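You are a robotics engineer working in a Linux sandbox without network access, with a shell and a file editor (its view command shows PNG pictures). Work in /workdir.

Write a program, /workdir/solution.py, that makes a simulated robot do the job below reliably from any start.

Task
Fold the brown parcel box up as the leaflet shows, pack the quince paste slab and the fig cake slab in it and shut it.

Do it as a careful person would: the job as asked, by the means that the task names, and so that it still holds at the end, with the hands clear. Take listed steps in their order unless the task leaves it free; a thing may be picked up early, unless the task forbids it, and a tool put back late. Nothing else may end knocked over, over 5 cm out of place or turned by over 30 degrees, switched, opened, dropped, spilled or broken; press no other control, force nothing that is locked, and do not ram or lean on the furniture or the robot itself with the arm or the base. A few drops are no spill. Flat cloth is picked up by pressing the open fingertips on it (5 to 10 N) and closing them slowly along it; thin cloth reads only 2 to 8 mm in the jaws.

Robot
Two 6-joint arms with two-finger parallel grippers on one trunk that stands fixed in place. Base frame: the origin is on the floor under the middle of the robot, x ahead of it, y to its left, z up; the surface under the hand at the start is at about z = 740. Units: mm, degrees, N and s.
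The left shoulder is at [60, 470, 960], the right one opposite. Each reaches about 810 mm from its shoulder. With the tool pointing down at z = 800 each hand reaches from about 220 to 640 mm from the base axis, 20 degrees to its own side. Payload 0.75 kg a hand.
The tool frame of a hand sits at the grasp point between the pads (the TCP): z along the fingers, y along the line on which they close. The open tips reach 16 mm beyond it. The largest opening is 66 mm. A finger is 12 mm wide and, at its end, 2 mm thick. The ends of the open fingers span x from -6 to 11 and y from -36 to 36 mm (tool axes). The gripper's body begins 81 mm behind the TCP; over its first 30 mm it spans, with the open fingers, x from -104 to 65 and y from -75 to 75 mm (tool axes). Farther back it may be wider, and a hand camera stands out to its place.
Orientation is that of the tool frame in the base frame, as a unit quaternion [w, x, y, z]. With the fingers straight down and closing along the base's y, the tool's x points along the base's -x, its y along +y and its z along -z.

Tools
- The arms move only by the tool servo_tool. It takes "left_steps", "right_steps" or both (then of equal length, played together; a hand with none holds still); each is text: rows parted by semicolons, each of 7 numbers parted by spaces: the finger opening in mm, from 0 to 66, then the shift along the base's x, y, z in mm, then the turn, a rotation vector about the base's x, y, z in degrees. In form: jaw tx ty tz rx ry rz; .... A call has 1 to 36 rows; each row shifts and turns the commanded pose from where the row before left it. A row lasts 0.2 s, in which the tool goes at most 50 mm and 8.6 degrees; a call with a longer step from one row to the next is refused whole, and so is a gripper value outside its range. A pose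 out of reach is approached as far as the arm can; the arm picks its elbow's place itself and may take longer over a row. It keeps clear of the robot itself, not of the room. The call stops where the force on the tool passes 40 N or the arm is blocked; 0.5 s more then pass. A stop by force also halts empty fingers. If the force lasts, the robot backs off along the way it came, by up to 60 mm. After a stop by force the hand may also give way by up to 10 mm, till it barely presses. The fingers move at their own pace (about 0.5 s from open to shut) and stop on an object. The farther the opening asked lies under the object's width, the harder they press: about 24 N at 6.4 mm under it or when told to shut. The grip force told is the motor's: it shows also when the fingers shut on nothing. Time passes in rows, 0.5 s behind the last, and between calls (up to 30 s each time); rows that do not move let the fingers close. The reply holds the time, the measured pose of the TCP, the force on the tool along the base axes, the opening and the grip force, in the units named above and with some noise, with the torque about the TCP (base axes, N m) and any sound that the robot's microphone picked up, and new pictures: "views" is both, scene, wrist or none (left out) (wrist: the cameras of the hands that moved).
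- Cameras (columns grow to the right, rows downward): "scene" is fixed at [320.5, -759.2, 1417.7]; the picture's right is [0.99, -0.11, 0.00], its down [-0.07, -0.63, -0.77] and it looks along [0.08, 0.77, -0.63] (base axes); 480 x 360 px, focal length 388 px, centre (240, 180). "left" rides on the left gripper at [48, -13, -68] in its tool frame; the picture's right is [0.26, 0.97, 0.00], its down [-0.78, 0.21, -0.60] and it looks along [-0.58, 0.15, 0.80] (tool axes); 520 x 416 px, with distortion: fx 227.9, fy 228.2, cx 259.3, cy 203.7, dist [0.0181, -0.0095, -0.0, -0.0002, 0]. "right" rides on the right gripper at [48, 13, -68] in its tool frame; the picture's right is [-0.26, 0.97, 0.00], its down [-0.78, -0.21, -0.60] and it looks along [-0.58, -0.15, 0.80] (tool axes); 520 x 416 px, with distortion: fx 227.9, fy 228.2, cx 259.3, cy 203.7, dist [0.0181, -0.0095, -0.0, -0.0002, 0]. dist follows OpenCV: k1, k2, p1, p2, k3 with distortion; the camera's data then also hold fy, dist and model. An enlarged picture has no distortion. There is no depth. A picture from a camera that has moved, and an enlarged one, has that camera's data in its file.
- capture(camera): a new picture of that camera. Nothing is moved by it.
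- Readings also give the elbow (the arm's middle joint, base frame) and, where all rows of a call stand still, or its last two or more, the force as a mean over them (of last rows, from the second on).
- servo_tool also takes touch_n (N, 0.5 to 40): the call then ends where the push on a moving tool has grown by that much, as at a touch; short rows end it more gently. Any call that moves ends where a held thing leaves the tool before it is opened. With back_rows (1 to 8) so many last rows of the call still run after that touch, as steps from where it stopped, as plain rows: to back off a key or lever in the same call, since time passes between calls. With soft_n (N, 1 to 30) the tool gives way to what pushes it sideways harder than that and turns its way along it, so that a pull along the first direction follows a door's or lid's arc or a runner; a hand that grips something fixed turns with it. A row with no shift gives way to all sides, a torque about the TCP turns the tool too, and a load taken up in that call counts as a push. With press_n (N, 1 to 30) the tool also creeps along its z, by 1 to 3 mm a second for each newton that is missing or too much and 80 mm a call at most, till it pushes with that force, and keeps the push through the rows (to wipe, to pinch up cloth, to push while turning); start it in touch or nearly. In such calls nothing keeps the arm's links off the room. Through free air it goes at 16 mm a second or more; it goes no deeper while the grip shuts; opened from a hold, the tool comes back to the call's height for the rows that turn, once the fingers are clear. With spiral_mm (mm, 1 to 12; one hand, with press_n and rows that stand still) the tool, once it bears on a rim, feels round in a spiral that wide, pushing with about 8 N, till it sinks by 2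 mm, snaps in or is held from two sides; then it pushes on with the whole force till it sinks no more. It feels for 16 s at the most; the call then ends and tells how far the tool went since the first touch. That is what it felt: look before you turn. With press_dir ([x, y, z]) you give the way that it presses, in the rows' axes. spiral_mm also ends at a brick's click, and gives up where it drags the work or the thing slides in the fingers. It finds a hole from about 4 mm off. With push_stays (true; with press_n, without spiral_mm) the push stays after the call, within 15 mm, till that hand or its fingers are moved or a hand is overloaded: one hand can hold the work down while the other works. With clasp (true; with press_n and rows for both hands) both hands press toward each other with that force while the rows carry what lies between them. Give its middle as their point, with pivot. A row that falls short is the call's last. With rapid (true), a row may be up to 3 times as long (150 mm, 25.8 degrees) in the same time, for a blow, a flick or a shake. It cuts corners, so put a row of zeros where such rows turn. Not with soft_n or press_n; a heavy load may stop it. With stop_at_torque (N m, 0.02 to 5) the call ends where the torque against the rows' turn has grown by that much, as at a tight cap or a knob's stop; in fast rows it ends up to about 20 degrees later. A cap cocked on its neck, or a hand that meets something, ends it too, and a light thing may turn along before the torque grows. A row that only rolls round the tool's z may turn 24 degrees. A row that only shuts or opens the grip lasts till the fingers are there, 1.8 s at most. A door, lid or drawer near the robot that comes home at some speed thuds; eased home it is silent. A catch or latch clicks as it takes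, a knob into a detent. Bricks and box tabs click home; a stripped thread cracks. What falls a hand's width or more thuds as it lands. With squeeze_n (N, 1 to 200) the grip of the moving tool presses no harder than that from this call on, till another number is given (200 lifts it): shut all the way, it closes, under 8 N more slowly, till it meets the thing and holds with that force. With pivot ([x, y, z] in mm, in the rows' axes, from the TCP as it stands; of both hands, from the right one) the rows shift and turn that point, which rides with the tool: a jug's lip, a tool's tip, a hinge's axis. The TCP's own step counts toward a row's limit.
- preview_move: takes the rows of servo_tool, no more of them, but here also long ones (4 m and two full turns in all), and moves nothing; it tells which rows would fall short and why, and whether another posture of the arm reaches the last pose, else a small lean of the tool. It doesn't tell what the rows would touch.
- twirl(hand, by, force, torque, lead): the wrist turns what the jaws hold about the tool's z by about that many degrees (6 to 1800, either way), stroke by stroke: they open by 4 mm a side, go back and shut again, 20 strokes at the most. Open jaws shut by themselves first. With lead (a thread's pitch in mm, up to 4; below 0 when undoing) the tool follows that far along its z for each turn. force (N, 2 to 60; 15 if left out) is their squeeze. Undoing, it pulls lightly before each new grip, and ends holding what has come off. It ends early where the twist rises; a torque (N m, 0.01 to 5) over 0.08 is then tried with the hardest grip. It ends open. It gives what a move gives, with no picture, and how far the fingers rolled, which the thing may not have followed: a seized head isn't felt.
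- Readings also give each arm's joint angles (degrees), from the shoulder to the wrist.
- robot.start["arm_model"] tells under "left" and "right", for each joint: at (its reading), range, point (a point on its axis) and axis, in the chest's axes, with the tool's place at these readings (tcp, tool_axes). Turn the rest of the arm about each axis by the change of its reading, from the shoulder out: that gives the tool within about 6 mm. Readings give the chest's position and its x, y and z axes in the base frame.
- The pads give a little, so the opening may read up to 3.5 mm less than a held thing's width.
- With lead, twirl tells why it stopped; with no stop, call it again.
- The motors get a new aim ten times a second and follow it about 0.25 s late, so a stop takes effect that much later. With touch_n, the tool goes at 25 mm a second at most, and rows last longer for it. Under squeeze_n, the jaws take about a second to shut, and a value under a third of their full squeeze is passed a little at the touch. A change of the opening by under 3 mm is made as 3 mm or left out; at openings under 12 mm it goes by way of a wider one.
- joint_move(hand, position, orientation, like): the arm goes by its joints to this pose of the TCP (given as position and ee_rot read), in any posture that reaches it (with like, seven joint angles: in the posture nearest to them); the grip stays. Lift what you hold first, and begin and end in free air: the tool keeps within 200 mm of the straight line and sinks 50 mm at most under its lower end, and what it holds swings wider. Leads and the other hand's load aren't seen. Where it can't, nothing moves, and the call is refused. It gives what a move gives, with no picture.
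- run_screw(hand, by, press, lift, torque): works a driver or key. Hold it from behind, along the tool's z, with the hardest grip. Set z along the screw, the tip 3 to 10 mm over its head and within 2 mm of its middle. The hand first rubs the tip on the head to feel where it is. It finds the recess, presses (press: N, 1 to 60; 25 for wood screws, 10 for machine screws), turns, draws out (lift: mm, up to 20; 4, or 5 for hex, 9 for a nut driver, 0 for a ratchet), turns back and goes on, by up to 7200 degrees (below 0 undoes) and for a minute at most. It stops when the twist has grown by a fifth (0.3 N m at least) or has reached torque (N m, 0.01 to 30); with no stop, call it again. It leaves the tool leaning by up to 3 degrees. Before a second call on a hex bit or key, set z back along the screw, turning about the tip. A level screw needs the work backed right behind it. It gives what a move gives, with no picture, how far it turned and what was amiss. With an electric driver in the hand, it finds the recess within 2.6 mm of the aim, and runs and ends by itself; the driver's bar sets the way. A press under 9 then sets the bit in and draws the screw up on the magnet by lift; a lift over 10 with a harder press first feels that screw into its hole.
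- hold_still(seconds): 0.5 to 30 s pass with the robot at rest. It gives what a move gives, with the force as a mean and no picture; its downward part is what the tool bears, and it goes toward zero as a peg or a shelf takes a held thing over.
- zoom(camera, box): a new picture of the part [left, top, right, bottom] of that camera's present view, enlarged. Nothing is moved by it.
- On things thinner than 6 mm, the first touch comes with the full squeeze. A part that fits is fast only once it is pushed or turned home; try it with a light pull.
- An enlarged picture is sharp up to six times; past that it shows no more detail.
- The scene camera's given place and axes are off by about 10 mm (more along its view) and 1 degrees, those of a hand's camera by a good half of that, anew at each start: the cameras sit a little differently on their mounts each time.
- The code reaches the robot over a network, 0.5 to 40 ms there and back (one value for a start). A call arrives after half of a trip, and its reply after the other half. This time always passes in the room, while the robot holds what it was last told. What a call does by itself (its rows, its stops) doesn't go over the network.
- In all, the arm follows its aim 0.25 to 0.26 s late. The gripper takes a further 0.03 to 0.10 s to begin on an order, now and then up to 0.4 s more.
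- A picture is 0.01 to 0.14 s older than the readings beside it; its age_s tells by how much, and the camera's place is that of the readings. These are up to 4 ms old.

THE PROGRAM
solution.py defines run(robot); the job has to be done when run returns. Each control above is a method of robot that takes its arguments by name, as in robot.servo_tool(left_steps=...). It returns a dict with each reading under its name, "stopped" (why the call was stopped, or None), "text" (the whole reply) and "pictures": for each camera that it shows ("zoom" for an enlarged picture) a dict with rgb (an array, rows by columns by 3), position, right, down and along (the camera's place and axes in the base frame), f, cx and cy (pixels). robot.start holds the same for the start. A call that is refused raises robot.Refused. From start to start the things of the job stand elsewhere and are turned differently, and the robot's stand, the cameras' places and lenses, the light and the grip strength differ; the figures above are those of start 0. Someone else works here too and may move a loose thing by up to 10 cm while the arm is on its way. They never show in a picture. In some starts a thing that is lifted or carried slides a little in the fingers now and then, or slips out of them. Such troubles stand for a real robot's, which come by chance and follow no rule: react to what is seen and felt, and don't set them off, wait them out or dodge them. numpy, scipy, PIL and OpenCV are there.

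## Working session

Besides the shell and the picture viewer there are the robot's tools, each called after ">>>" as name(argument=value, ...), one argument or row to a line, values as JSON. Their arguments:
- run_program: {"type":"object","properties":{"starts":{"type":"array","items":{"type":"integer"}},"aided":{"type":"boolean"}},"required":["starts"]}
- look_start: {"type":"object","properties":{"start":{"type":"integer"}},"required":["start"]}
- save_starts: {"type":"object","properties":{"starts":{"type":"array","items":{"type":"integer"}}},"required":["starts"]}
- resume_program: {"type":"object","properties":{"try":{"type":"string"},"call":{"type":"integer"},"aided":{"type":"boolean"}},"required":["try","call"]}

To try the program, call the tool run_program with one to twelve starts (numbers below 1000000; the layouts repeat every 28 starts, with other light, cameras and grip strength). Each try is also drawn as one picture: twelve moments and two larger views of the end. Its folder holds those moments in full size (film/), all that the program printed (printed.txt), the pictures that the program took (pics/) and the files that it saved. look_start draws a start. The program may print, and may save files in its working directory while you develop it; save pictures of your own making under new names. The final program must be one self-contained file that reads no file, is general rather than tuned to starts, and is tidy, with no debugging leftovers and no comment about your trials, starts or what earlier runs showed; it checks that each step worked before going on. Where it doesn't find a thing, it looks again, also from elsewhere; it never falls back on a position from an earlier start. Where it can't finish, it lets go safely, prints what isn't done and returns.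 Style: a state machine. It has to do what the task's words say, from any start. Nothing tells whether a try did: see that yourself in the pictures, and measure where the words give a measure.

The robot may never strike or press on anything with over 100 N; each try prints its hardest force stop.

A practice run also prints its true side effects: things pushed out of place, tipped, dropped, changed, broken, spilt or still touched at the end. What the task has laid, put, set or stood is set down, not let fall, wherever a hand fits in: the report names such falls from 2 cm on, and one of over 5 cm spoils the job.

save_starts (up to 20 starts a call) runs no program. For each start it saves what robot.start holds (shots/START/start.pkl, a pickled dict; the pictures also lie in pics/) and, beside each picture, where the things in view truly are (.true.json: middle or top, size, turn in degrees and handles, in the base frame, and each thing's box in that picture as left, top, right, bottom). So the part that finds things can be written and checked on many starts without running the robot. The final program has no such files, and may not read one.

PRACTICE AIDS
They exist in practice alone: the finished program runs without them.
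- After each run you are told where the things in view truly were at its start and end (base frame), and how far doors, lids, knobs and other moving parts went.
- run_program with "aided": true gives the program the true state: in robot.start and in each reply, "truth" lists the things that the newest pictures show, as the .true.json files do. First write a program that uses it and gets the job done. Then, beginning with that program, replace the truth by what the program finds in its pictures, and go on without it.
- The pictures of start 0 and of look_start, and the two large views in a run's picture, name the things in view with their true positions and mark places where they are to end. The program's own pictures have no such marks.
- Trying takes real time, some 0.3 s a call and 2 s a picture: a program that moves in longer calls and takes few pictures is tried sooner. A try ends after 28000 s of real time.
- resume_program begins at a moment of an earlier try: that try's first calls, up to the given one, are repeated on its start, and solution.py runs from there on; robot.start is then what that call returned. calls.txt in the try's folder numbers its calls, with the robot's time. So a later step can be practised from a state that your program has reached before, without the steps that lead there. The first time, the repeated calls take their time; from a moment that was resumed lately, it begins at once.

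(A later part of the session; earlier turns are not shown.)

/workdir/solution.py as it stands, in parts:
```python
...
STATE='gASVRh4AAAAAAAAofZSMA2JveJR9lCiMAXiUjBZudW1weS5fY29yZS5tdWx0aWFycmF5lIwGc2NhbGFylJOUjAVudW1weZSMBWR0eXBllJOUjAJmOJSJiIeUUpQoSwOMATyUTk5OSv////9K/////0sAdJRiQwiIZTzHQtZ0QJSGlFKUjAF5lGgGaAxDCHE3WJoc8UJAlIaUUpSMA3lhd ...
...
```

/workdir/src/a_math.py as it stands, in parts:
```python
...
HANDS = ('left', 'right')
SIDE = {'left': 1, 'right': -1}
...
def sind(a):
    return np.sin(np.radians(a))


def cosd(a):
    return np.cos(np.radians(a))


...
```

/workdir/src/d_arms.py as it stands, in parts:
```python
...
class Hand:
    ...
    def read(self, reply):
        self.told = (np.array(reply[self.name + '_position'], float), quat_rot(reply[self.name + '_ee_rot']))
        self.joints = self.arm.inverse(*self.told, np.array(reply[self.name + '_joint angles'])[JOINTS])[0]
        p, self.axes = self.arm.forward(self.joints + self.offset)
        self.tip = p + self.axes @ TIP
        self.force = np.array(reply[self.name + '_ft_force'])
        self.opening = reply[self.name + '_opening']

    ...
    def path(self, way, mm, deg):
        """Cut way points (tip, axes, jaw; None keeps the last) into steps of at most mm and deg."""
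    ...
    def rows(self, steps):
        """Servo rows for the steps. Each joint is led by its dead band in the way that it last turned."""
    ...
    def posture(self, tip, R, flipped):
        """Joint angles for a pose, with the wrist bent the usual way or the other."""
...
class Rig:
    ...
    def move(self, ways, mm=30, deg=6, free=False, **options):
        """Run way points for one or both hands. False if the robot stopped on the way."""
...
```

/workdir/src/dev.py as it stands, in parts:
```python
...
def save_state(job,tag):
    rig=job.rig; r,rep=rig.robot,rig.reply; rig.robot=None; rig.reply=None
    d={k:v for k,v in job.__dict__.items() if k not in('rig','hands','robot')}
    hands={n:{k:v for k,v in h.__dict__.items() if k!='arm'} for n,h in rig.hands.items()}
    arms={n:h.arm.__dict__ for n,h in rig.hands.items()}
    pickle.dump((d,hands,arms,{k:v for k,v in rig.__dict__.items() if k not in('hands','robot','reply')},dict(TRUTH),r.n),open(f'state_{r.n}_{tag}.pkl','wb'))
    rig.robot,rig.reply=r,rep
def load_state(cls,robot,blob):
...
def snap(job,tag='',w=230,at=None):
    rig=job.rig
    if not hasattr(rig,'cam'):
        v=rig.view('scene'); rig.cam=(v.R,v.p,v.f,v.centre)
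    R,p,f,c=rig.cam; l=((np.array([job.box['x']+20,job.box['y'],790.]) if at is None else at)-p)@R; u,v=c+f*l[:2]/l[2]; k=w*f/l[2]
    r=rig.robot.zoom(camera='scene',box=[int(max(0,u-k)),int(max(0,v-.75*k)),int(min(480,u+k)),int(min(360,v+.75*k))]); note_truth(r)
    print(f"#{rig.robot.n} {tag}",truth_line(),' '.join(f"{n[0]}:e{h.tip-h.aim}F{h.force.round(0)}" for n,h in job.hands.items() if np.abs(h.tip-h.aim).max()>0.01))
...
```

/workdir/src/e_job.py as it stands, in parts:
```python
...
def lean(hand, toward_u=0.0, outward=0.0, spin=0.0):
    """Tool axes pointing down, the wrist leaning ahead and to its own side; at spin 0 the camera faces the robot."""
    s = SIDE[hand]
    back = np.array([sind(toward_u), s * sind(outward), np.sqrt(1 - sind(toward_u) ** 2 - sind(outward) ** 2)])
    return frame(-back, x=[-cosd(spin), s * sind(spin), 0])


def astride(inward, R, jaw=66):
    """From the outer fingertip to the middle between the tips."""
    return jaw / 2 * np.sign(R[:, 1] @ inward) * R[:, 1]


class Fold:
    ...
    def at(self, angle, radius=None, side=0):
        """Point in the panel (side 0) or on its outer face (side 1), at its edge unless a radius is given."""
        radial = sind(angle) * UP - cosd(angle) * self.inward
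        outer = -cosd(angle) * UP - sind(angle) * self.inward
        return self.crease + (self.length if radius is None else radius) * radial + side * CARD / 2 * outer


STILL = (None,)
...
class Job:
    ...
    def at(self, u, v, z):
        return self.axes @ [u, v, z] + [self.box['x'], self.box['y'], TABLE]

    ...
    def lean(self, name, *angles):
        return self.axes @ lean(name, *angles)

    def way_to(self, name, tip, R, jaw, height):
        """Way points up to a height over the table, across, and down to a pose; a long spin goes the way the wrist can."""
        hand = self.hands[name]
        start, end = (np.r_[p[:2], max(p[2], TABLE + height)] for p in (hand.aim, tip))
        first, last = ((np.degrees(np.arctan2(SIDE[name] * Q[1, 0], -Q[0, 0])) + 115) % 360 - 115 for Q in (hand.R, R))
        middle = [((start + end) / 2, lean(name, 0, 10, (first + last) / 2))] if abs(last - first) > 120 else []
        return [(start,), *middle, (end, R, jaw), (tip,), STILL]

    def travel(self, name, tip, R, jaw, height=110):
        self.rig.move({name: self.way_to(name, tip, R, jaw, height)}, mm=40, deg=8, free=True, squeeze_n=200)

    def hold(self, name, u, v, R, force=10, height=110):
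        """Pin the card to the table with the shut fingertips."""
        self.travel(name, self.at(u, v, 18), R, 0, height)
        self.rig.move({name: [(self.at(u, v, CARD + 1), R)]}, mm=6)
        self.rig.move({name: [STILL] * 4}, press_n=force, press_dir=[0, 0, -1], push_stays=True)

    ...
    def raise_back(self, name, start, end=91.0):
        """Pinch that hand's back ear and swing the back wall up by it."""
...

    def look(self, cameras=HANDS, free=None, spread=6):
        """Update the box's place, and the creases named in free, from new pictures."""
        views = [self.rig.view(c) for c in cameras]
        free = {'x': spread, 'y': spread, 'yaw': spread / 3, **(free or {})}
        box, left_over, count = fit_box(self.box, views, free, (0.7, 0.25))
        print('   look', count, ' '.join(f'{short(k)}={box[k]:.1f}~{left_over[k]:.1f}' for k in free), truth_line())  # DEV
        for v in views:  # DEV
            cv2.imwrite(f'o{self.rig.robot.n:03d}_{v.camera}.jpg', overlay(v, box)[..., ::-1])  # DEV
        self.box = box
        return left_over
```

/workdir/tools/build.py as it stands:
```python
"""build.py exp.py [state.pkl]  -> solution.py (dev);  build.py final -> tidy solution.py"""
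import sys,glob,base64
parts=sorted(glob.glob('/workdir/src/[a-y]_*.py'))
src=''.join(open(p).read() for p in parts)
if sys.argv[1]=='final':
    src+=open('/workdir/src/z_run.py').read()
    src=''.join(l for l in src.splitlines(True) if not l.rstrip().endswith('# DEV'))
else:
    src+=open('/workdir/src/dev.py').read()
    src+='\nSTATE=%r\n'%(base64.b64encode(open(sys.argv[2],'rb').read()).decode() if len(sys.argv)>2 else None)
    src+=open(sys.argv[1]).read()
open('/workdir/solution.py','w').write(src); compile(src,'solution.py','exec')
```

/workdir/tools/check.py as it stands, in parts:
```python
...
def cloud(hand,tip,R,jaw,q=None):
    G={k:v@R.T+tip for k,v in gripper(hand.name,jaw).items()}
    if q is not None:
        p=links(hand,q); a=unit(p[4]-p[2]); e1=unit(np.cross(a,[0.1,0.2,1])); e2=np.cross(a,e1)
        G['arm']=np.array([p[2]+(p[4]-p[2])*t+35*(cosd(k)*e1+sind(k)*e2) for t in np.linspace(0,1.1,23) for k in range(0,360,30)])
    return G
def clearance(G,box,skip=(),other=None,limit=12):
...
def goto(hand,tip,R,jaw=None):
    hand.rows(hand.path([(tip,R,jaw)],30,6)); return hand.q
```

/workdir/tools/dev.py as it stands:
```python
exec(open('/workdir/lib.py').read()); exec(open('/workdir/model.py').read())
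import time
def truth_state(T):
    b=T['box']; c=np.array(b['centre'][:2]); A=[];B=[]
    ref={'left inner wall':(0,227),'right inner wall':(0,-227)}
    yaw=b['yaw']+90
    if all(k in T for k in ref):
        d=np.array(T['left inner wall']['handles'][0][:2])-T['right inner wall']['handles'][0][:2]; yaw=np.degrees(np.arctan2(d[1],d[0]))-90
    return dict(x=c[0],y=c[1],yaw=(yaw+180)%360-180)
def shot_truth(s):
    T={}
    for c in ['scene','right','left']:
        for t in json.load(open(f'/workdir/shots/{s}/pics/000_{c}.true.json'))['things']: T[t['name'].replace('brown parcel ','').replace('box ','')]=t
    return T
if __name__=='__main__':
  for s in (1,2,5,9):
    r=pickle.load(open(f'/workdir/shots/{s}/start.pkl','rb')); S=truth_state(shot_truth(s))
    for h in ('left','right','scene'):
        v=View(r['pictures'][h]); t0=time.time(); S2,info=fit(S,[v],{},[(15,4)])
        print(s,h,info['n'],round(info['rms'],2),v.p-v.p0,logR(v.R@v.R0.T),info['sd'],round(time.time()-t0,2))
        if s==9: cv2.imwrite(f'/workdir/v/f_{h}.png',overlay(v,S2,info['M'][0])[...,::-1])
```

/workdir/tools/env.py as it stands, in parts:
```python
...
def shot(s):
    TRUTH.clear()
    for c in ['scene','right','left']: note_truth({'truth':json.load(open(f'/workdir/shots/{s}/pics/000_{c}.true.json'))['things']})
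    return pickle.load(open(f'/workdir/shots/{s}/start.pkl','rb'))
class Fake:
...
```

```bash
cd /workdir && cat src/c_vision.py tools/env.py tools/check.py tools/sheet.py; cat runs/032_start0/printed.txt
```

```text
# ---------------------------------------------------------------- seeing

class View:
    """One picture, freed of distortion, with the camera's pose (R, p) and simple colour maps."""

    def __init__(self, picture, camera):
        self.camera = camera
        self.f = float(picture['f'])
        self.centre = np.array([picture['cx'], picture['cy']], float)
        self.rgb = picture['rgb']
        if picture.get('dist') is not None:
            K = np.array([[self.f, 0, self.centre[0]], [0, picture['fy'], self.centre[1]], [0, 0, 1]])
            square = K.copy()
            square[1, 1] = self.f
            self.rgb = cv2.undistort(self.rgb, K, np.asarray(picture['dist'], float), None, square)
        self.R = nearest_rotation(np.column_stack([picture['right'], picture['down'], picture['along']]))
        self.p = np.array(picture['position'], float)
        self.told = (self.R, self.p)
        r, g, b = cv2.split(cv2.GaussianBlur(self.rgb.astype(np.float32), (0, 0), 0.7))
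        total = r + g + b + 12
        self.light, self.warm, self.red, self.contrast = total / 3, (r - b) / total, (r - g) / total, r - b
        self.card = ((self.warm > 0.07) & (self.light > 45) & (self.red < 0.75 * self.warm)).astype(np.float32)
        self.table = ((self.warm < 0) & (self.light > 45)).astype(np.float32)

    def project(self, points, pose=None):
        R, p = pose or (self.R, self.p)
        local = (points - p) @ R
        return self.centre - 0.5 + self.f * local[..., :2] / np.maximum(local[..., 2:], 5), local[..., 2]

    @staticmethod
    def sample(image, xy):
        xy = xy.astype(np.float32)
        return cv2.remap(image, xy[..., 0], xy[..., 1], cv2.INTER_LINEAR, borderMode=cv2.BORDER_CONSTANT)

    def paint(self, mask, polygon):
        depth = (polygon - self.p) @ self.R[:, 2] - 10
        kept = []
        for i in range(len(polygon)):
            j = (i + 1) % len(polygon)
            if depth[i] > 0:
                kept.append(polygon[i])
            if depth[i] * depth[j] < 0:
                kept.append(polygon[i] + (polygon[j] - polygon[i]) * depth[i] / (depth[i] - depth[j]))
        if len(kept) > 2:
            cv2.fillPoly(mask, [np.round(self.project(np.array(kept))[0] * 8).astype(np.int32)], 1, shift=3)

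    def silhouette(self, places):
        mask = np.zeros(self.warm.shape, np.uint8)
        for name in NAMES:
            for z in (0, CARD):
                self.paint(mask, outline(places, name, z))
        return mask.astype(np.float32)

    def match(self, places, reach):
        """Pair points on the model's silhouette with card-to-table steps up to reach pixels away."""
        def pixels(flat, z):
            return self.project(to_room(places, EDGE_PANEL, np.c_[flat, np.full(len(flat), z)]))

        (under, depth), (over, _), (ahead, _) = pixels(EDGE_AT, 0), pixels(EDGE_AT, CARD), pixels(EDGE_AT + EDGE_DIR, CARD)
        along = ahead - over
        length = np.maximum(np.linalg.norm(along, axis=1), 1e-6)
        normal = np.c_[along[:, 1], -along[:, 0]] / length[:, None]
        mask = self.silhouette(places)
        gap = 2.5 + np.abs(((over - under) * normal).sum(1))[:, None] / 2
        plus, minus = (self.sample(mask, ((under + over) / 2 + s * gap * normal)[None])[0] for s in (1, -1))
        normal *= np.where(plus > minus, -1, 1)[:, None]
        upper = ((over - under) * normal).sum(1) > 0
        edge = np.where(upper[:, None], over, under)
        inside = ((edge > 3) & (edge < np.array(mask.shape[::-1]) - 4)).all(1)
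        index = np.nonzero((np.minimum(plus, minus) < 0.1) & inside & (depth > 20) & (length * depth / self.f > 0.2))[0]
        if not len(index):
            return index, np.zeros((0, 3)), np.zeros((0, 2)), np.zeros((0, 2))
        k = np.arange(-reach - 3, reach + 4)
        line = edge[index, None] + k[None, :, None] * normal[index, None]
        card, table = self.sample(self.card, line) > 0.5, self.sample(self.table, line) > 0.5
        value = self.sample(self.contrast, line)
        clean = card[:, :-6] & card[:, 1:-5] & table[:, 5:-1] & table[:, 6:]
        score = np.where(clean, (value[:, 2:-4] - value[:, 4:-2]) / (1 + (k[3:-3] / reach) ** 2), 0)
        row, best = np.arange(len(index)), score.argmax(1)
        high, low = value[row, best + 1], value[row, best + 5]
        part = sum(np.clip((value[row, best + m] - low) / np.maximum(high - low, 1), 0, 1) for m in (2, 3, 4))
        found = edge[index] + (k[best + 3] - 1.5 + part)[:, None] * normal[index]
        got = score[row, best] > 0
        index = index[got]
        return EDGE_PANEL[index], np.c_[EDGE_AT[index], CARD * upper[index]], found[got], normal[index]

    def misfit(self, places, matches, pose=None):
        panel, points, found, normal = matches
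        return ((self.project(to_room(places, panel, points), pose)[0] - found) * normal).sum(1)


def robust_step(residual, x, sigma, width):
    """One Gauss-Newton step on pixel residuals, with a Cauchy loss and a zero-mean prior on x."""
    r = residual(x)
    J = np.column_stack([(residual(x + 0.02 * e) - r) / 0.02 for e in np.eye(len(x))])
    step = np.zeros(len(x))
    for scale in (3, 3, 1, 1, 1, 1):
        w = 0.25 / width ** 2 / (1 + ((r + J @ step) / (scale * width)) ** 2)
        A = J.T @ (J * w[:, None]) + np.diag(1 / sigma ** 2)
        step = -np.linalg.solve(A, J.T @ (w * r) + x / sigma ** 2)
    return x + step, np.sqrt(np.diag(np.linalg.inv(A)))


def fit_box(box, views, free, camera_sigma, reaches=(24, 16, 10, 6, 4, 3)):
    """Fit the values named in free (name -> prior spread) and each camera's pose to the silhouettes.

    Returns the new box state, the spread left on each value and the number of edge points that agree."""
    keys = list(free)
    sigma = np.r_[[free[k] for k in keys], np.tile(np.repeat(camera_sigma, 3), len(views))]
    start = [(v.R, v.p) for v in views]

    def state(x):
        return {**box, **{k: box.get(k, 0) + d for k, d in zip(keys, x)}}

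    def pose(x, i):
        d = x[len(keys) + 6 * i:][:6]
        return rotv(d[3:]) @ start[i][0], start[i][1] + d[:3]

    def residual(x):
        places = placed(state(x))
        return np.concatenate([v.misfit(places, v.matches, pose(x, i)) for i, v in enumerate(views)])

    x = np.zeros(len(sigma))
    for reach in reaches:
        places = placed(state(x))
        for v in views:
            v.matches = v.match(places, reach)
        x, spread = robust_step(residual, x, sigma, max(0.8, reach / 4))
        for i, v in enumerate(views):
            v.R, v.p = pose(x, i)
    return state(x), dict(zip(keys, spread)), int((np.abs(residual(x)) < 1.2).sum())


CELL = 4.0
GRID_X, GRID_Y = np.arange(-100, 900, CELL), np.arange(-700, 700, CELL)


def from_above(view, image, height):
    """An image of the view laid on a level grid (rows along x, columns along y) at that height."""
    grid = np.stack(np.broadcast_arrays(GRID_X[:, None], GRID_Y[None, :], TABLE + height), -1)
    xy, depth = view.project(grid)
    return view.sample(image, xy) * (depth > 20)


def search_blank(views):
    """Coarse place of the flat blank: the best overlap of its shape with card-coloured parts of the table."""
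    evidence = sum(from_above(v, v.card - v.table, CARD) for v in views).astype(np.float32)
    half = 80
    best = (0, None)
    for yaw in range(-180, 180, 4):
        places = placed({'x': 0, 'y': 0, 'yaw': yaw})
        shape = np.zeros((2 * half + 1,) * 2, np.uint8)
        for name in NAMES:
            cv2.fillPoly(shape, [np.round(outline(places, name, 0)[:, 1::-1] / CELL + half).astype(np.int32)], 1)
        rim = cv2.dilate(shape, np.ones((15, 15), np.uint8))
        score = cv2.matchTemplate(evidence, 2 * shape.astype(np.float32) - rim, cv2.TM_CCORR)
        i, j = np.unravel_index(score.argmax(), score.shape)
        if score[i, j] > max(best[0], 0.25 * shape.sum()):
            best = (score[i, j], {'x': GRID_X[i + half], 'y': GRID_Y[j + half], 'yaw': float(yaw)})
    return best[1]


import glob,json
exec(''.join(open(p).read() for p in sorted(glob.glob('/workdir/src/[a-y]_*.py')))+open('/workdir/src/dev.py').read())
def shot(s):
    TRUTH.clear()
    for c in ['scene','right','left']: note_truth({'truth':json.load(open(f'/workdir/shots/{s}/pics/000_{c}.true.json'))['things']})
    return pickle.load(open(f'/workdir/shots/{s}/start.pkl','rb'))
class Fake:
    def __init__(s,r): s.start=r
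exec(open('/workdir/tools/env.py').read())
def _box(x,y,z,st=6):
    g=[np.linspace(a,b,max(2,int(abs(b-a)/st)+1)) for a,b in (x,y,z)]
    P=np.stack(np.meshgrid(*g,indexing='ij'),-1); m=np.ones(P.shape[:3],bool); m[1:-1,1:-1,1:-1]=False
    return P[m]
def _finger():
    out=[]
    for z in np.r_[np.arange(0,30,2),np.arange(30,89,4)]:
        x0=np.interp(z,[0,65,73,74,88],[-1.5,-27.5,-27,-20,-20]); x1=np.interp(z,[0,50,62,73,74,88],[8.5,19,27.5,27,20,20])
        y0=np.interp(z,[0,72,88],[0,6.3,7]); y1=np.interp(z,[0,49,70,88],[1.2,23,26.5,26.5])
        out.append(_box((x0,x1),(y0,y1),(-z,-z),2 if z<30 else 4))
    return np.unique(np.vstack(out),axis=0)
FINGER=_finger()
def gripper(name,jaw):
    s=SIDE[name]
    parts={'f+':FINGER+[0,jaw/2,0],'f-':FINGER*[1,-1,1]-[0,jaw/2,0],'rail':_box((-19,19),(-76,76),(-113,-88)),'cam':_box((19,65),(-s*24,s*2),(-108,-86)),
           'block':np.vstack([_box((-115,-65),(-25,25),(-152,-110)),_box((-65,-39),(-20,20),(-150,-128))]),'body':_box((-39,30),(-35,35),(-235,-103),10)}
    return {k:v-[3.5,0,0] for k,v in parts.items()}
def poly_sd(P,poly):
    a=np.array(poly,float); b=np.roll(a,-1,0); d=b-a
    t=np.clip(((P[:,None]-a)*d).sum(-1)/(d*d).sum(-1),0,1); dist=np.linalg.norm(P[:,None]-a-t[...,None]*d,axis=-1).min(1)
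    cr=((a[:,1]>P[:,None,1])!=(b[:,1]>P[:,None,1]))&(P[:,None,0]<a[:,0]+(P[:,None,1]-a[:,1])*d[:,0]/np.where(d[:,1]==0,1e-9,d[:,1]))
    return np.where(cr.sum(1)%2==1,-dist,dist)
def links(hand,q):
    arm=hand.arm; R,t=np.eye(3),np.zeros(3); pts=[]
    for axis,point,turn in zip(arm.axes,arm.points,q-arm.at):
        pts.append(R@point+t); Q=rotv(axis*turn); R,t=R@Q,R@(point-Q@point)+t
    return pts
def cloud(hand,tip,R,jaw,q=None):
    G={k:v@R.T+tip for k,v in gripper(hand.name,jaw).items()}
    if q is not None:
        p=links(hand,q); a=unit(p[4]-p[2]); e1=unit(np.cross(a,[0.1,0.2,1])); e2=np.cross(a,e1)
        G['arm']=np.array([p[2]+(p[4]-p[2])*t+35*(cosd(k)*e1+sind(k)*e2) for t in np.linspace(0,1.1,23) for k in range(0,360,30)])
    return G
def clearance(G,box,skip=(),other=None,limit=12):
    places=placed(box); out={}
    for k,P in G.items():
        out[k,'table']=P[:,2].min()-TABLE
        d=np.c_[P[:,0]-180,P[:,2]-833,773-P[:,2]]; out[k,'platform']=(np.linalg.norm(np.maximum(d,0),axis=1)+np.minimum(d.max(1),0)).min()
        for n in NAMES:
            if n in skip: continue
            R,t=places[n]; L=(P-t)@R; dz=np.abs(L[:,2]-1.5)-1.5; near=dz<limit
            if near.any():
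                sd=poly_sd(L[near,:2],PANELS[n][3]); d=np.c_[sd,dz[near]]; v=np.linalg.norm(np.maximum(d,0),axis=1)+np.minimum(d.max(1),0)
                if v.min()<0.5:
                    ins=sd<0; v=np.minimum(v.min(),0)
                    if k[0]!='f' or 1:
                        cross=(np.abs(L[near,2]-1.5)<3)&ins
                        if cross.any() and (L[near,2][ins]>3).any() and (L[near,2][ins]<0).any(): v=min(v,sd[cross].min())
                out[k,n]=float(np.min(v))
        if other is not None:
            from scipy.spatial import cKDTree
            out[k,'other']=cKDTree(np.vstack(list(other.values()))).query(P)[0].min()-limit
    return ' '.join(f"{a}/{short(b)}:{v:.0f}" for (a,b),v in sorted(out.items(),key=lambda kv:kv[1]) if v<limit)
def fake_rig():
    return Rig(Fake(shot(0)))
def goto(hand,tip,R,jaw=None):
    hand.rows(hand.path([(tip,R,jaw)],30,6)); return hand.q
import sys,glob
from PIL import Image,ImageDraw
def sheet(fs,out,n=3,w=520,h=416,rot=False):
    W=Image.new('RGB',(w*n,h*((len(fs)+n-1)//n)))
    for i,f in enumerate(fs):
        im=Image.open(f).convert('RGB')
        if rot: im=im.rotate(180)
        s=min(w/im.width,h/im.height)
        if abs(s-1)>0.1: im=im.resize((int(im.width*s),int(im.height*s)),Image.LANCZOS)
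        ImageDraw.Draw(im).text((3,3),f.split('/')[-1][:-4],fill=(255,255,0))
        W.paste(im,(w*(i%n),h*(i//n)))
    W.save(out)
if __name__=='__main__':
    import argparse
    p=argparse.ArgumentParser();p.add_argument('fs',nargs='+');p.add_argument('-o',default='v/a.png');p.add_argument('-n',type=int,default=3);p.add_argument('-w',type=int,default=520);p.add_argument('-r',action='store_true')
    a=p.parse_args(); sheet(a.fs,a.o,a.n,a.w,int(a.w*0.8),a.r)
   look 260 x=326.6~0.8 y=6.1~0.7 yaw=0.4~0.2 T[324,6,742 y1 t0] 
   look 117 x=328.0~1.3 y=10.1~1.0 yaw=-0.3~0.3 T[327,10,741 y0 t0] 
   down [ 0.1  0.4 -0.4] [-3.   3.7  3.8]
   in [ 1.7 -0.5 -1.6] [-2.5  5.5  5.3] 53.2 2.4
   up [1.6 5.8 0.3] [-2.4  9.3  1.9] 47.7
   look 120 x=328.6~1.2 y=8.5~0.9 yaw=-0.4~0.3 li=13.3~1.1 T[328,8,741 y0 t0] li=14
#31 peak [1.7 1.3 1.9] [-4.  8.  9.] 32.1 T[328,8,741 y0 t0] li=154 lt=26
   look 150 x=330.2~1.2 y=7.3~0.8 yaw=-0.1~0.3 li=91.2~0.5 T[328,9,741 y0 t0] li=81 lt=10
   look 104 x=331.6~1.1 y=9.5~1.0 yaw=-0.1~0.3 T[329,10,742 y0 t0] li=81 lt=10
   down [-0.8  0.1  0. ] [ 1.2 -1.4  2.1]
   in [-0.6  0.9 -2. ] [-3.9  7.   5.4] 48.9 1.9
   up [ 4.3  7.4 -0.1] [-4.9 11.7  6.3] 46.3
   look 110 x=334.8~1.0 y=11.4~1.0 yaw=-1.3~0.3 lbe=22.3~1.7 T[332,12,742 y-1 t0] lbe=22 li=81 lt=10
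#49 peak [ 2.1  0.4 -1.7] [-4.  5.  3.] 33.3 T[332,12,742 y-1 t0] lbe=166 li=81 lt=10
   look 114 x=335.4~1.0 y=11.6~1.1 yaw=-1.2~0.3 lbe=86.2~0.6 T[332,12,742 y-1 t0] lbe=86 li=81 lt=10
   look 108 x=334.7~1.3 y=5.8~1.1 yaw=-1.0~0.3 T[333,6,741 y-1 t0] lbe=86 li=81 lt=10
   down [-1.3 -0.8  0.1] [0.4 0.9 2.6]
   in [-1.8 -0.6 -1.2] [ 0.3 -4.7  4.3] 52.4 3.3
   up [ 0.1 -0.3 -2.1] [ 0.  -0.4 -4.4] 33.0
   look 117 x=336.2~1.2 y=8.8~0.9 yaw=-0.7~0.3 ri=0.1~1.3 T[334,9,741 y-1 t0] lbe=85 li=81 lt=10
   look 110 x=338.3~1.2 y=7.2~1.0 yaw=-0.8~0.3 T[336,7,742 y-1 t0] lbe=85 li=81 lt=10
   down [ 0.5 -1.7  0.1] [0.8 1.1 2.6]
   in [ 2.1 -0.6 -2.2] [-1.4 -5.7  5.2] 41.9 3.0
   up [  6.3 -15.8  -7.5] [ -4.7 -12.7   5.1] 40.5
   look 108 x=341.7~1.1 y=6.7~1.0 yaw=0.1~0.3 rbe=16.4~2.0 T[339,7,742 y0 t0] lbe=85 li=81 lt=10 rbe=16
#80 peak [ 0.9 -0.1  0.5] [-5. -6.  3.] 31.2 T[339,7,742 y0 t0] lbe=85 li=81 lt=10 rbe=162
   look 107 x=342.1~1.0 y=7.0~1.1 yaw=0.0~0.3 rbe=84.8~0.7 T[339,7,742 y0 t0] lbe=85 li=81 lt=10 rbe=84
#85  T[338,8,742 y1 t0] lbe=85 li=81 lt=10 rbe=84 
```

View /workdir/runs/032_start0/film.png

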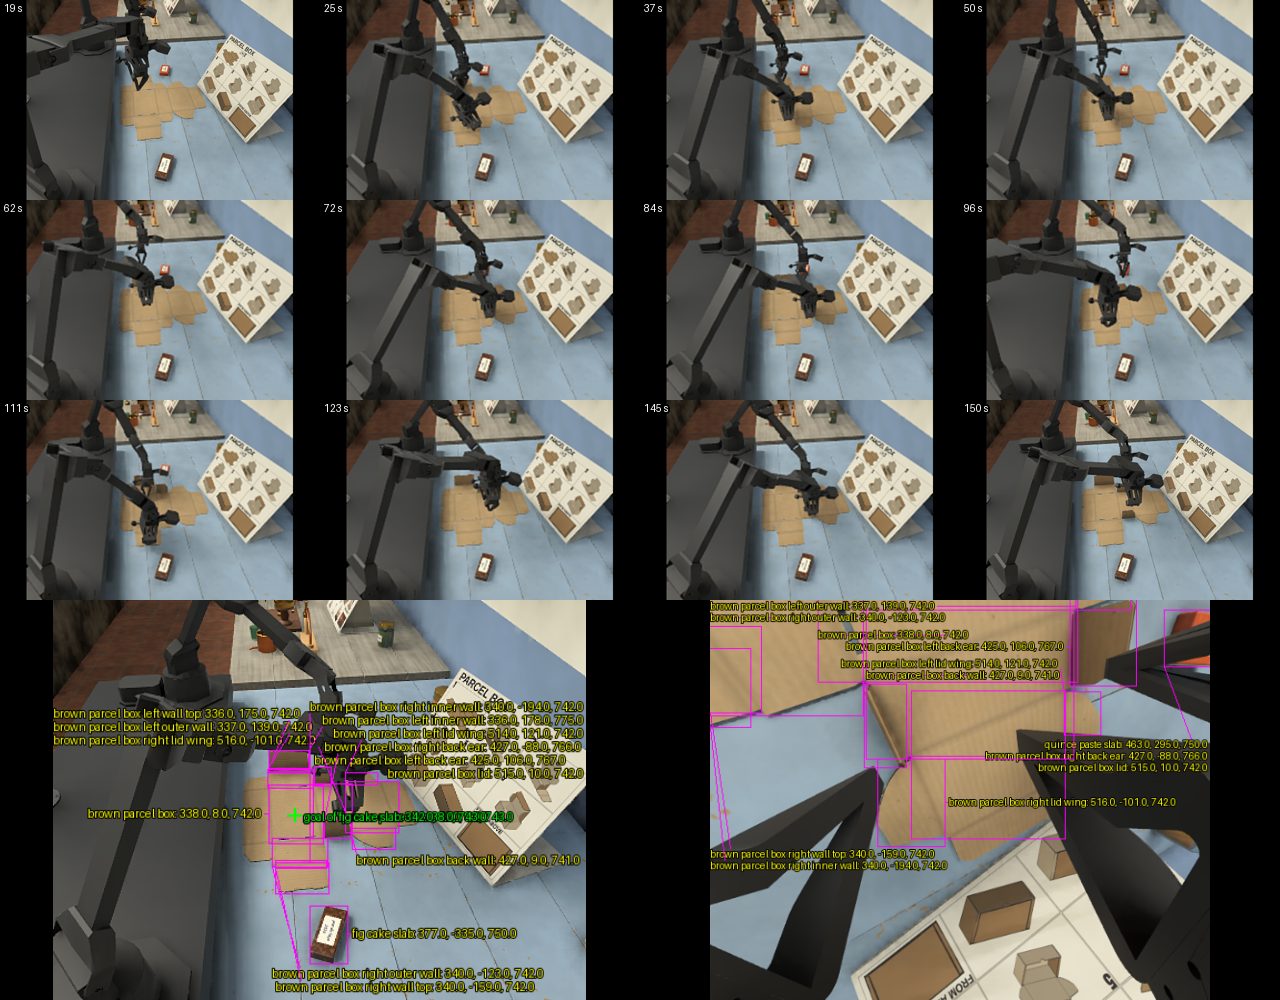

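View /workdir/start0/pics/000_scene.png

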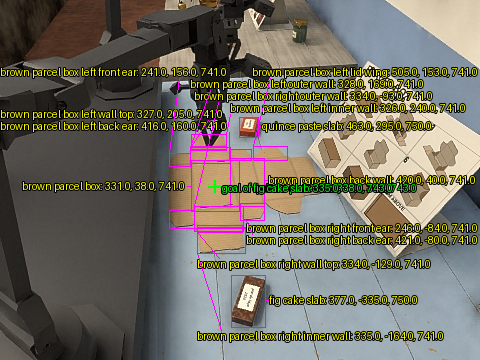

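```bash
cd /workdir && python3 - <<'E'
p='src/e_job.py'; s=open(p).read()
new='''    def roll_way(self, name):
        """Poses that fork a side wall: the outer finger lifts the outer wall, the inner one turns the inner wall down."""
        s = SIDE[name]

        def pose(v, z, tilt, jaw):
            R = self.lean(name, -12 * cosd(tilt), tilt, 180)
            return self.at(-3, s * v, z) + astride(self.axes @ [0, -s, 0], R, jaw), R, jaw

        def on_wall(angle, radius, tilt, jaw):
            return pose(98.2 + radius * cosd(angle) + 1.5 * sind(angle), 1.5 + radius * sind(angle) - 1.5 * cosd(angle), tilt, jaw)

        enter = [pose(228, 7, 50, 60), pose(175, 6, 50, 60), pose(162, 9, 50, 60)]
        lift = [on_wall(a, 58, t, 60) for a, t in ((22, 50), (35, 50), (50, 50), (65, 47), (80, 42), (90, 38))]
        turn = [on_wall(91, r, t, j) for r, t, j in ((42, 34, 60), (32, 25, 60), (27, 12, 55), (24, 5, 40), (21, 0, 22))]
        return enter, lift, turn

    def look(self'''
s=s.replace('    def look(self',new); open(p,'w').write(s)
E
cat > /tmp/c.py <<'E'
exec(open('/workdir/tools/check.py').read())
job=Job(Fake(shot(0))); job.box={'x':372,'y':0,'yaw':0,'back':90,'front':90,**{f'{s} {e} ear':88 for s in HANDS for e in('front','back')}}
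for name in HANDS:
    h=job.hands[name]
    e,l,t=job.roll_way(name)
    for w in job.way_to(name,*e[0],110)[:-1]:
        h.rows(h.path([w],40,8)); print(h.q.round(0))
    for k,w in enumerate(e+l+t):
        q=goto(h,*w); print(name,k,q.round(0),clearance(cloud(h,*w,q),job.box,skip=[f'{name} {p}' for p in('outer','top','inner')]))
E
python3 /tmp/c.py
```

```text
[36. 13. 80.  0. 88. 36.]
[ 34.  10. 100.   9.  65. -56.]
REACH left [372.  210.3 868.5] 48.6 [  25.    6.  132.   73.   31. -175.]
[  19.   14.  133.   88.   43. -175.]
[  19.   30.  132.  103.   44. -175.]
left 0 [  19.   30.  132.  103.   44. -175.] f-/table:6
left 1 [  28.   31.  128.  110.   40. -175.] f-/table:5
left 2 [  30.   31.  126.  111.   39. -175.] f-/table:8
left 3 [  32.   29.  126.  109.   38. -175.] 
left 4 [  33.   27.  125.  107.   37. -175.] 
left 5 [  34.   26.  124.  105.   35. -175.] 
left 6 [  37.   24.  122.  100.   30. -175.] 
left 7 [  41.   24.  118.   87.   24. -175.] 
left 8 [  44.   24.  114.   73.   20. -175.] f-/lfe:7 f-/lbe:11 cam/lw:11
left 9 [  46.   27.  112.   62.   17. -175.] f-/lfe:0 f-/lbe:3
left 10 [  49.   29.  107.   24.   19. -150.] f-/lfe:1 f-/lbe:3
left 11 [  53.   33.   98.   -4.   32. -122.] f-/lfe:1 f-/lbe:3
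left 12 [  55.   36.   94.  -11.   40. -117.] f-/lfe:1 f-/lbe:3
left 13 [  56.   37.   92.  -14.   45. -115.] f-/lfe:1 f-/lbe:3
[51. 12. 79.  0. 89. 51.]
[ 42.   9. 101.   8.  64. -48.]
REACH right [ 363.4 -201.4  869.1] 46.8 [  27.    5.  133.   75.   29. -175.]
[  19.   14.  133.   88.   43. -175.]
[  19.   30.  132.  104.   44. -175.]
right 0 [  19.   30.  132.  104.   44. -175.] f+/table:6
right 1 [  28.   31.  128.  110.   40. -175.] f+/table:5
right 2 [  30.   31.  126.  111.   39. -175.] f+/table:8
right 3 [  32.   29.  126.  109.   38. -175.] 
right 4 [  33.   27.  125.  107.   37. -175.] 
right 5 [  34.   26.  124.  105.   35. -175.] 
right 6 [  37.   24.  122.  100.   30. -175.] 
right 7 [  41.   24.  118.   87.   24. -175.] 
right 8 [  44.   24.  114.   73.   20. -175.] f+/rfe:7 f+/rbe:11 cam/rw:11
right 9 [  46.   27.  112.   62.   17. -175.] f+/rfe:0 f+/rbe:3
right 10 [  49.   29.  107.   24.   19. -150.] f+/rfe:1 f+/rbe:3
right 11 [  53.   33.   98.   -4.   32. -122.] f+/rfe:1 f+/rbe:3
right 12 [  55.   36.   94.  -11.   40. -117.] f+/rfe:1 f+/rbe:3
right 13 [  56.   37.   92.  -14.   45. -115.] f+/rfe:1 f+/rbe:3
```

```bash
cd /workdir && cat > /tmp/c.py <<'E'
exec(open('/workdir/tools/check.py').read())
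job=Job(Fake(shot(0))); job.box={'x':372,'y':0,'yaw':0,'back':90,'front':90,**{f'{s} {e} ear':88 for s in HANDS for e in('front','back')}}
h=job.hands['left']; print(h.arm.range.T)
name='left'
for tilt,v,z in ((50,228,7),(50,150,25),(42,110,58),(34,99,43),(25,99,33),(12,99,28),(0,99,22)):
  for tu in (-12,0,12):
    out=[]
    for spin in (0,150,165,180):
        R=job.lean(name,tu*cosd(tilt),tilt,spin); tip=job.at(0,v,z)+astride(np.array([0,-1.,0]),R,60)
        h.arm.range[5]=[-400,400]
        q=h.posture(tip,R,False); out.append(f"{spin}:{q[3:].round(0)} dBu={-60*R[0,1]*np.sign(R[1,1]):.0f}")
    print(tilt,tu,*out)
E
python3 /tmp/c.py
```

```text
[[-175. -104.    2. -175. -105. -175.]
 [ 175.   70.  178.  175.  126.  175.]]
50 -12 0:[101.  44. -72.] dBu=0 150:[ 101.   44. -232.] dBu=20 165:[ 102.   44. -243.] dBu=10 180:[ 103.   44. -253.] dBu=0
50 0 0:[ 86.  47. -58.] dBu=-0 150:[  85.   47. -218.] dBu=21 165:[  86.   47. -229.] dBu=10 180:[  87.   47. -240.] dBu=0
50 12 0:[ 74.  54. -49.] dBu=-0 150:[  74.   54. -207.] dBu=22 165:[  74.   53. -220.] dBu=10 180:[  75.   53. -230.] dBu=0
50 -12 0:[106.  38. -62.] dBu=0 150:[ 106.   38. -223.] dBu=20 165:[ 107.   38. -234.] dBu=10 180:[ 108.   38. -244.] dBu=0
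50 0 0:[ 89.  42. -48.] dBu=-0 150:[  89.   42. -208.] dBu=21 165:[  90.   42. -219.] dBu=10 180:[  91.   42. -230.] dBu=0
50 12 0:[ 78.  50. -40.] dBu=-0 150:[  77.   50. -198.] dBu=22 165:[  78.   49. -210.] dBu=10 180:[  79.   49. -221.] dBu=0
42 -12 0:[ 85.  25. -33.] dBu=-0 150:[  84.   25. -190.] dBu=22 165:[  86.   24. -202.] dBu=11 180:[  87.   24. -215.] dBu=0
42 0 0:[ 69.  35. -19.] dBu=-0 150:[  68.   35. -176.] dBu=24 165:[  69.   35. -188.] dBu=12 180:[  70.   34. -200.] dBu=0
42 12 0:[ 62.  47. -14.] dBu=-0 150:[  61.   47. -169.] dBu=25 165:[  62.   47. -183.] dBu=12 180:[  62.   46. -195.] dBu=0
34 -12 0:[60. 19. -7.] dBu=0 150:[  60.   19. -162.] dBu=25 165:[  61.   18. -175.] dBu=13 180:[  62.   18. -188.] dBu=0
34 0 0:[51. 33. -0.] dBu=-0 150:[  51.   33. -154.] dBu=26 165:[  51.   33. -168.] dBu=13 180:[  52.   32. -181.] dBu=0
34 12 0:[49. 47.  1.] dBu=-0 150:[  49.   47. -152.] dBu=27 165:[  49.   46. -166.] dBu=13 180:[  50.   46. -180.] dBu=0
25 -12 0:[25. 20. 29.] dBu=-0 150:[  25.   21. -125.] dBu=27 165:[  24.   20. -137.] dBu=14 180:[  24.   19. -150.] dBu=0
25 0 0:[32. 35. 20.] dBu=-0 150:[  32.   36. -133.] dBu=28 165:[  32.   35. -146.] dBu=14 180:[  32.   34. -160.] dBu=0
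25 12 0:[35. 50. 16.] dBu=-0 150:[  35.   51. -135.] dBu=29 165:[  35.   50. -150.] dBu=14 180:[  36.   49. -164.] dBu=0
12 -12 0:[  -4.   33. -303.] dBu=-0 150:[ -3.  34. -95.] dBu=29 165:[  -4.   33. -109.] dBu=15 180:[  -4.   32. -122.] dBu=0
12 0 0:[11. 46. 41.] dBu=-0 150:[  11.   47. -110.] dBu=30 165:[  11.   46. -124.] dBu=15 180:[  11.   45. -138.] dBu=0
12 12 0:[20. 60. 33.] dBu=0 150:[  19.   61. -117.] dBu=30 165:[  20.   60. -132.] dBu=15 180:[  20.   59. -146.] dBu=0
0 -12 0:[ -13.   48. -296.] dBu=-0 150:[-13.  49. -86.] dBu=30 165:[ -13.   48. -100.] dBu=16 180:[ -14.   48. -115.] dBu=0
0 0 0:[   0.   59. -308.] dBu=-0 150:[ -0.  60. -99.] dBu=30 165:[  -0.   59. -113.] dBu=16 180:[  -0.   58. -128.] dBu=0
0 12 0:[ 9. 72. 44.] dBu=-0 150:[   9.   73. -106.] dBu=30 165:[   9.   72. -120.] dBu=16 180:[   9.   71. -135.] dBu=0
```

```bash
cd /workdir && python3 - <<'E'
p='src/e_job.py'; s=open(p).read()
a=s.index('        def pose(v, z, tilt, jaw):'); b=s.index('    def look(self')
s=s[:a]+'''        def pose(v, z, tilt, jaw):
            R = self.lean(name, np.interp(tilt, [12, 34, 50], [-17, -12, 0]), tilt, 0)
            u = np.interp(tilt, [12, 34, 50], [-18, -28, -15])
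            return self.at(u, s * v, z) + astride(self.axes @ [0, -s, 0], R, jaw), R, jaw

        def on_wall(angle, radius, tilt, jaw):
            return pose(98.2 + radius * cosd(angle) + 1.5 * sind(angle), 1.5 + radius * sind(angle) - 1.5 * cosd(angle), tilt, jaw)

        enter = [pose(228, 7, 50, 60), pose(175, 6, 50, 60), pose(162, 9, 50, 60)]
        lift = [on_wall(a, 58, t, 60) for a, t in ((22, 50), (35, 50), (50, 50), (65, 47), (80, 42), (90, 38))]
        turn = [on_wall(91, r, t, j) for r, t, j in ((42, 34, 60), (32, 25, 60), (29, 12, 55), (28, 5, 40), (27, 0, 22))]
        return enter, lift, turn

'''+s[b:]
open(p,'w').write(s)
E
cat > /tmp/c.py <<'E'
exec(open('/workdir/tools/check.py').read())
job=Job(Fake(shot(0))); job.box={'x':372,'y':0,'yaw':0,'back':87,'front':90,**{f'{s} {e} ear':88 for s in HANDS for e in('front','back')}}
for name in HANDS[:1]:
    h=job.hands[name]
    e,l,t=job.roll_way(name)
    for w in job.way_to(name,*e[0],110)[:-1]:
        h.rows(h.path([w],40,8))
    for k,w in enumerate(e+l+t):
        q=goto(h,*w); print(name,k,q.round(0),clearance(cloud(h,*w,q),job.box,skip=[f'{name} {p}' for p in('outer','top','inner')],limit=20))
# holder
name='right'; h=job.hands[name]; s=-1
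for tu,u,z in ((-30,22,36),(-25,25,3),(-20,20,3)):
  for out in (0,10):
    R=job.lean(name,tu,out,180); tip=job.at(u,s*95,z)
    for w in job.way_to(name,tip,R,20,150)[:-1]: h.rows(h.path([w],40,8))
    print(tu,out,h.q.round(0),clearance(cloud(h,tip,R,20,h.q),job.box,limit=20))
E
python3 /tmp/c.py
```

```text
left 0 [ 18.  31. 128.  88.  47. -61.] f+/table:6
left 1 [ 26.  33. 123.  94.  44. -57.] f+/table:5
left 2 [ 28.  32. 122.  94.  43. -56.] f+/table:8
left 3 [ 30.  31. 121.  93.  42. -52.] f-/lfe:18
left 4 [ 30.  29. 121.  91.  41. -49.] 
left 5 [ 32.  27. 120.  89.  41. -45.] 
left 6 [ 36.  25. 119.  87.  35. -39.] 
left 7 [ 41.  23. 118.  83.  26. -30.] f+/lfe:12
left 8 [ 45.  23. 117.  75.  19. -20.] f+/lfe:2
left 9 [ 48.  24. 117.  72.  13. -16.] f+/lfe:1 block/lw:19
SINGULAR left [346.   73.2 793.6] 0.0 [ 50.  26. 114.  45.  12.  12.]
left 10 [ 52.  27. 111.  18.  13.  39.] f+/lfe:1 block/lw:11 f-/front:20
left 11 [ 56.  31. 103. -16.  28.  71.] block/flap:1 block/lid:1 f+/lfe:1 block/lw:7 f-/front:16 f+/front:19 f+/lbe:19
left 12 [ 58.  33.  98. -20.  36.  73.] block/lid:1 f+/lfe:1 block/lw:2 block/flap:3 f-/front:12 f+/front:15 f+/lbe:19
left 13 [ 58.  35.  96. -22.  42.  74.] block/lid:1 block/lw:1 f+/lfe:1 block/flap:4 f-/front:9 f+/front:13 f-/lfe:17 f+/lbe:19
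-30 0 [ 59.  35.  99. -44.  38. -87.] f+/rbe:7 f+/rfe:9 f-/rbe:10 f-/rfe:13
-30 10 [ 57.  32. 107. -54.  24. -74.] f+/rbe:6 f-/rbe:7 f-/rfe:10 f+/rfe:11
-25 0 [ 57.  40.  96. -37.  36. -94.] f+/ro:-1 f-/base:-1 f+/table:1 f-/table:1 f+/base:7 f+/rbe:8 f+/rfe:9 f-/rbe:9 rail/rfe:10 body/front:12 f-/rfe:13 f-/ro:13 body/rfe:15 cam/rw:16 cam/lid:17
-25 10 [ 54.  36. 104. -43.  21. -85.] f+/ro:-12 f+/table:-1 f-/base:-0 f-/table:3 f-/rbe:4 f-/rfe:5 f+/base:6 f+/rbe:8 rail/rfe:11 f+/rfe:13 f-/ro:13 body/front:13 body/rfe:16 cam/rw:16
-20 0 [  56.   40.   94.  -28.   38. -103.] f+/ro:-1 f-/base:-1 f+/table:1 f-/table:1 f+/base:7 f+/rbe:7 f+/rfe:9 f-/rbe:10 cam/rw:12 f-/rfe:13 cam/lid:13 f-/ro:13 rail/rfe:15 body/front:19
-20 10 [  53.   36.  103.  -26.   23. -103.] f+/ro:-11 f+/table:-1 f-/base:0 f-/table:3 f-/rbe:4 f-/rfe:5 f+/base:6 f+/rbe:8 cam/rw:12 f+/rfe:12 f-/ro:13 rail/rfe:16
```

```bash
cd /workdir && python3 - <<'E'
p='src/e_job.py'; s=open(p).read()
s=s.replace("np.interp(tilt, [12, 34, 50], [-17, -12, 0])","np.interp(tilt, [12, 25, 34, 50], [-17, -12, -9, 0])").replace("[-18, -28, -15]","[-20, -32, -15]")
open(p,'w').write(s)
E
cat > exp.py <<'E'
def run(robot):
    job=load_state(Job,robot,STATE); rig=job.rig
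    job.box.update({'left inner':81,'left top':10,'right inner':0})
    job.travel('right',job.at(60,-150,170),job.lean('right',0,0,90),40,170)
    job.hold('left',-25,35,job.lean('left',0,28,0),height=130); job.look(['right'])
    grip=job.raise_back('right',0); snap(job,'raised'); save_state(job,'raised')
    rig.move({'right':[grip(a) for a in (80,68,56,48)]+[(None,None,36),STILL,grip(48,60),STILL]},mm=10,free=True)
    job.box['back']=48
    job.look(['right'],{'back':15,'lid':10}); snap(job,'released'); save_state(job,'released')
E
python3 tools/build.py exp.py runs/032_start0/state_83_prefolded.pkl
```

```text
(no output)
```

>>> resume_program(
  try="032_start0",
  call=83,
  aided=true,
)

```text
start 0: the program ran to its end; ended at 175 s after 16 calls; force stops 0; side effects: sweet box is still touched; picture: runs/033_start0/film.png
truly, at the start (base frame, mm): brown parcel box middle [331.0, 38.0, 741.0], turned -89.0 degrees; quince paste slab middle [463.0, 295.0, 750.0], turned -106.0 degrees; brown parcel box inside top [335.0, 38.0, 743.0], turned -89.0 degrees; fig cake slab middle [377.0, -335.0, 750.0], turned -114.0 degrees; brown parcel box left back ear middle [416.0, 160.0, 741.0], turned to 0.0 degrees (shut 90.0, open 0.0); brown parcel box right wall top middle [334.0, -129.0, 741.0], turned to 0.0 degrees (shut 90.0, open 0.0); brown parcel box right inner wall middle [335.0, -164.0, 741.0], turned to 0.0 degrees (shut 90.0, open 0.0); brown parcel box left wall top middle [327.0, 205.0, 741.0], turned to 0.0 degrees (shut 90.0, open 0.0); brown parcel box left inner wall middle [326.0, 240.0, 741.0], turned to 0.0 degrees (shut 90.0, open 0.0); brown parcel box right outer wall middle [334.0, -93.0, 741.0], turned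 to -0.0 degrees (shut 90.0, open 0.0); brown parcel box left outer wall middle [328.0, 169.0, 741.0], turned to -0.0 degrees (shut 90.0, open 0.0); brown parcel box right front ear middle [246.0, -84.0, 741.0], turned to -0.0 degrees (shut 90.0, open 0.0); brown parcel box left lid wing middle [505.0, 153.0, 741.0], turned to 0.0 degrees (shut 90.0, open 0.0); brown parcel box right back ear middle [421.0, -80.0, 741.0], turned to 0.0 degrees (shut 90.0, open 0.0); brown parcel box left front ear middle [241.0, 156.0, 741.0], turned to -0.0 degrees (shut 90.0, open 0.0); brown parcel box back wall middle [420.0, 40.0, 741.0], turned to -0.0 degrees (shut 90.0, open 0.0)
truly, at the end (base frame, mm): brown parcel box middle [334.0, 2.0, 741.0], turned -93.0 degrees; quince paste slab middle [463.0, 295.0, 750.0], turned -106.0 degrees; brown parcel box inside top [338.0, 1.0, 743.0], turned -93.0 degrees; fig cake slab middle [377.0, -335.0, 750.0], turned -114.0 degrees; brown parcel box front wall middle [245.0, 7.0, 742.0], turned to 1.1 degrees (shut 90.0, open 0.0); brown parcel box left outer wall middle [341.0, 132.0, 742.0], turned to 0.5 degrees (shut 90.0, open 0.0); brown parcel box right back ear middle [410.0, -100.0, 773.0], turned to 84.2 degrees (shut 90.0, open 0.0); brown parcel box left front ear middle [253.0, 126.0, 743.0], turned to 1.3 degrees (shut 90.0, open 0.0); brown parcel box left back ear middle [420.0, 94.0, 773.0], turned to 85.3 degrees (shut 90.0, open 0.0); brown parcel box back wall middle [422.0, -3.0, 749.0], turned to 12.7 degrees (shut 90.0, open 0.0); brown parcel box left wall top middle [343.0, 168.0, 743.0], turned to 9.5 degrees (shut 90.0, open 0.0); brown parcel box left inner wall middle [343.0, 171.0, 775.0], turned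 to 81.1 degrees (shut 90.0, open 0.0); brown parcel box right outer wall middle [327.0, -129.0, 742.0], turned to 0.1 degrees (shut 90.0, open 0.0); brown parcel box right wall top middle [325.0, -165.0, 742.0], turned to -0.2 degrees (shut 90.0, open 0.0); brown parcel box right lid wing middle [501.0, -119.0, 768.0], turned to 0.0 degrees (shut 90.0, open 0.0); brown parcel box right inner wall middle [323.0, -200.0, 742.0], turned to -0.0 degrees (shut 90.0, open 0.0)
truly, parts that move: brown parcel box left back ear turns from 90 (shut) to 0 (open) degrees: 0 at the start, 0 to 165.6 on the way, 85.3 at the end; brown parcel box right wall top turns from 90 (shut) to 0 (open) degrees: 0 at the start, -0.2 to 0.1 on the way, -0.2 at the end; brown parcel box right inner wall turns from 90 (shut) to 0 (open) degrees: 0 at the start, -0.1 to 0 on the way, -0 at the end; brown parcel box left wall top turns from 90 (shut) to 0 (open) degrees: 0 at the start, -0.7 to 25.8 on the way, 9.5 at the end; brown parcel box left inner wall turns from 90 (shut) to 0 (open) degrees: 0 at the start, 0 to 154.1 on the way, 81.1 at the end; brown parcel box right outer wall turns from 90 (shut) to 0 (open) degrees: -0 at the start, -0 to 0.2 on the way, 0.1 at the end; brown parcel box left outer wall turns from 90 (shut) to 0 (open) degrees: -0 at the start, -0 to 0.5 on the way, 0.5 at the end; brown parcel box right front ear turns from 90 (shut) to 0 (open) degrees: -0 at the start, -0 to -0 on the way, 0 at the end
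   look 206 x=342.5~1.3 y=5.1~1.0 yaw=0.4~0.3 T[340,5,741 y1 t0] lbe=85 li=81 lt=10 rbe=84
#92 pinched [-6.3 -1.1 -7. ] [4. 4. 0.] 2.2 T[340,3,741 y0 t0] lbe=85 li=81 lt=10 rbe=90
#94 raised [ 12.8 -11.5   5.1] [11. -0.  8.] 3.2 T[328,0,741 y-6 t0] back=46 lbe=85 li=81 lt=10 rbe=89
#96 raised T[328,0,741 y-6 t0] back=46 lbe=85 li=81 lt=10 rbe=90 l:e[ 1.4 -5.5 -0.5]F[-6.  6. 13.] r:e[ 12.9 -11.5   5.1]F[11. -0.  8.]
   look 99 x=336.8~1.3 y=0.4~0.9 yaw=-3.5~0.3 back=19.1~3.4 lid=-1.0~9.3 T[334,2,741 y-3 t0] back=13 lbe=85 li=81 lt=10 rbe=84
#99 released T[334,2,741 y-3 t0] back=13 lbe=85 li=81 lt=10 rbe=84 l:e[ 5.4 -4.1 -0.3]F[-5.  7. 13.]
```

```bash
cd /workdir && ls runs/033_start0/pics | tail; python3 tools/sheet.py runs/033_start0/pics/*_right.png runs/033_start0/pics/*zoom*.png -n 3 -w 480; cat runs/033_start0/calls.txt | tail -18 | cut -c1-260
```

```text
121_right.json
121_right.png
122_scene.json
122_scene.png
123_zoom.json
123_zoom.png
125_right.json
125_right.png
126_zoom.json
126_zoom.png
82 148.2 s capture
83 150.0 s servo_tool
84 153.7 s servo_tool
85 156.1 s servo_tool
86 157.4 s servo_tool
87 158.8 s servo_tool
88 158.8 s capture
89 162.6 s servo_tool
90 164.2 s servo_tool
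91 166.9 s servo_tool
92 166.9 s capture
93 170.5 s servo_tool
94 170.5 s capture
95 170.6 s capture
96 170.6 s zoom
97 174.6 s servo_tool
98 174.6 s capture
99 174.7 s zoom
```

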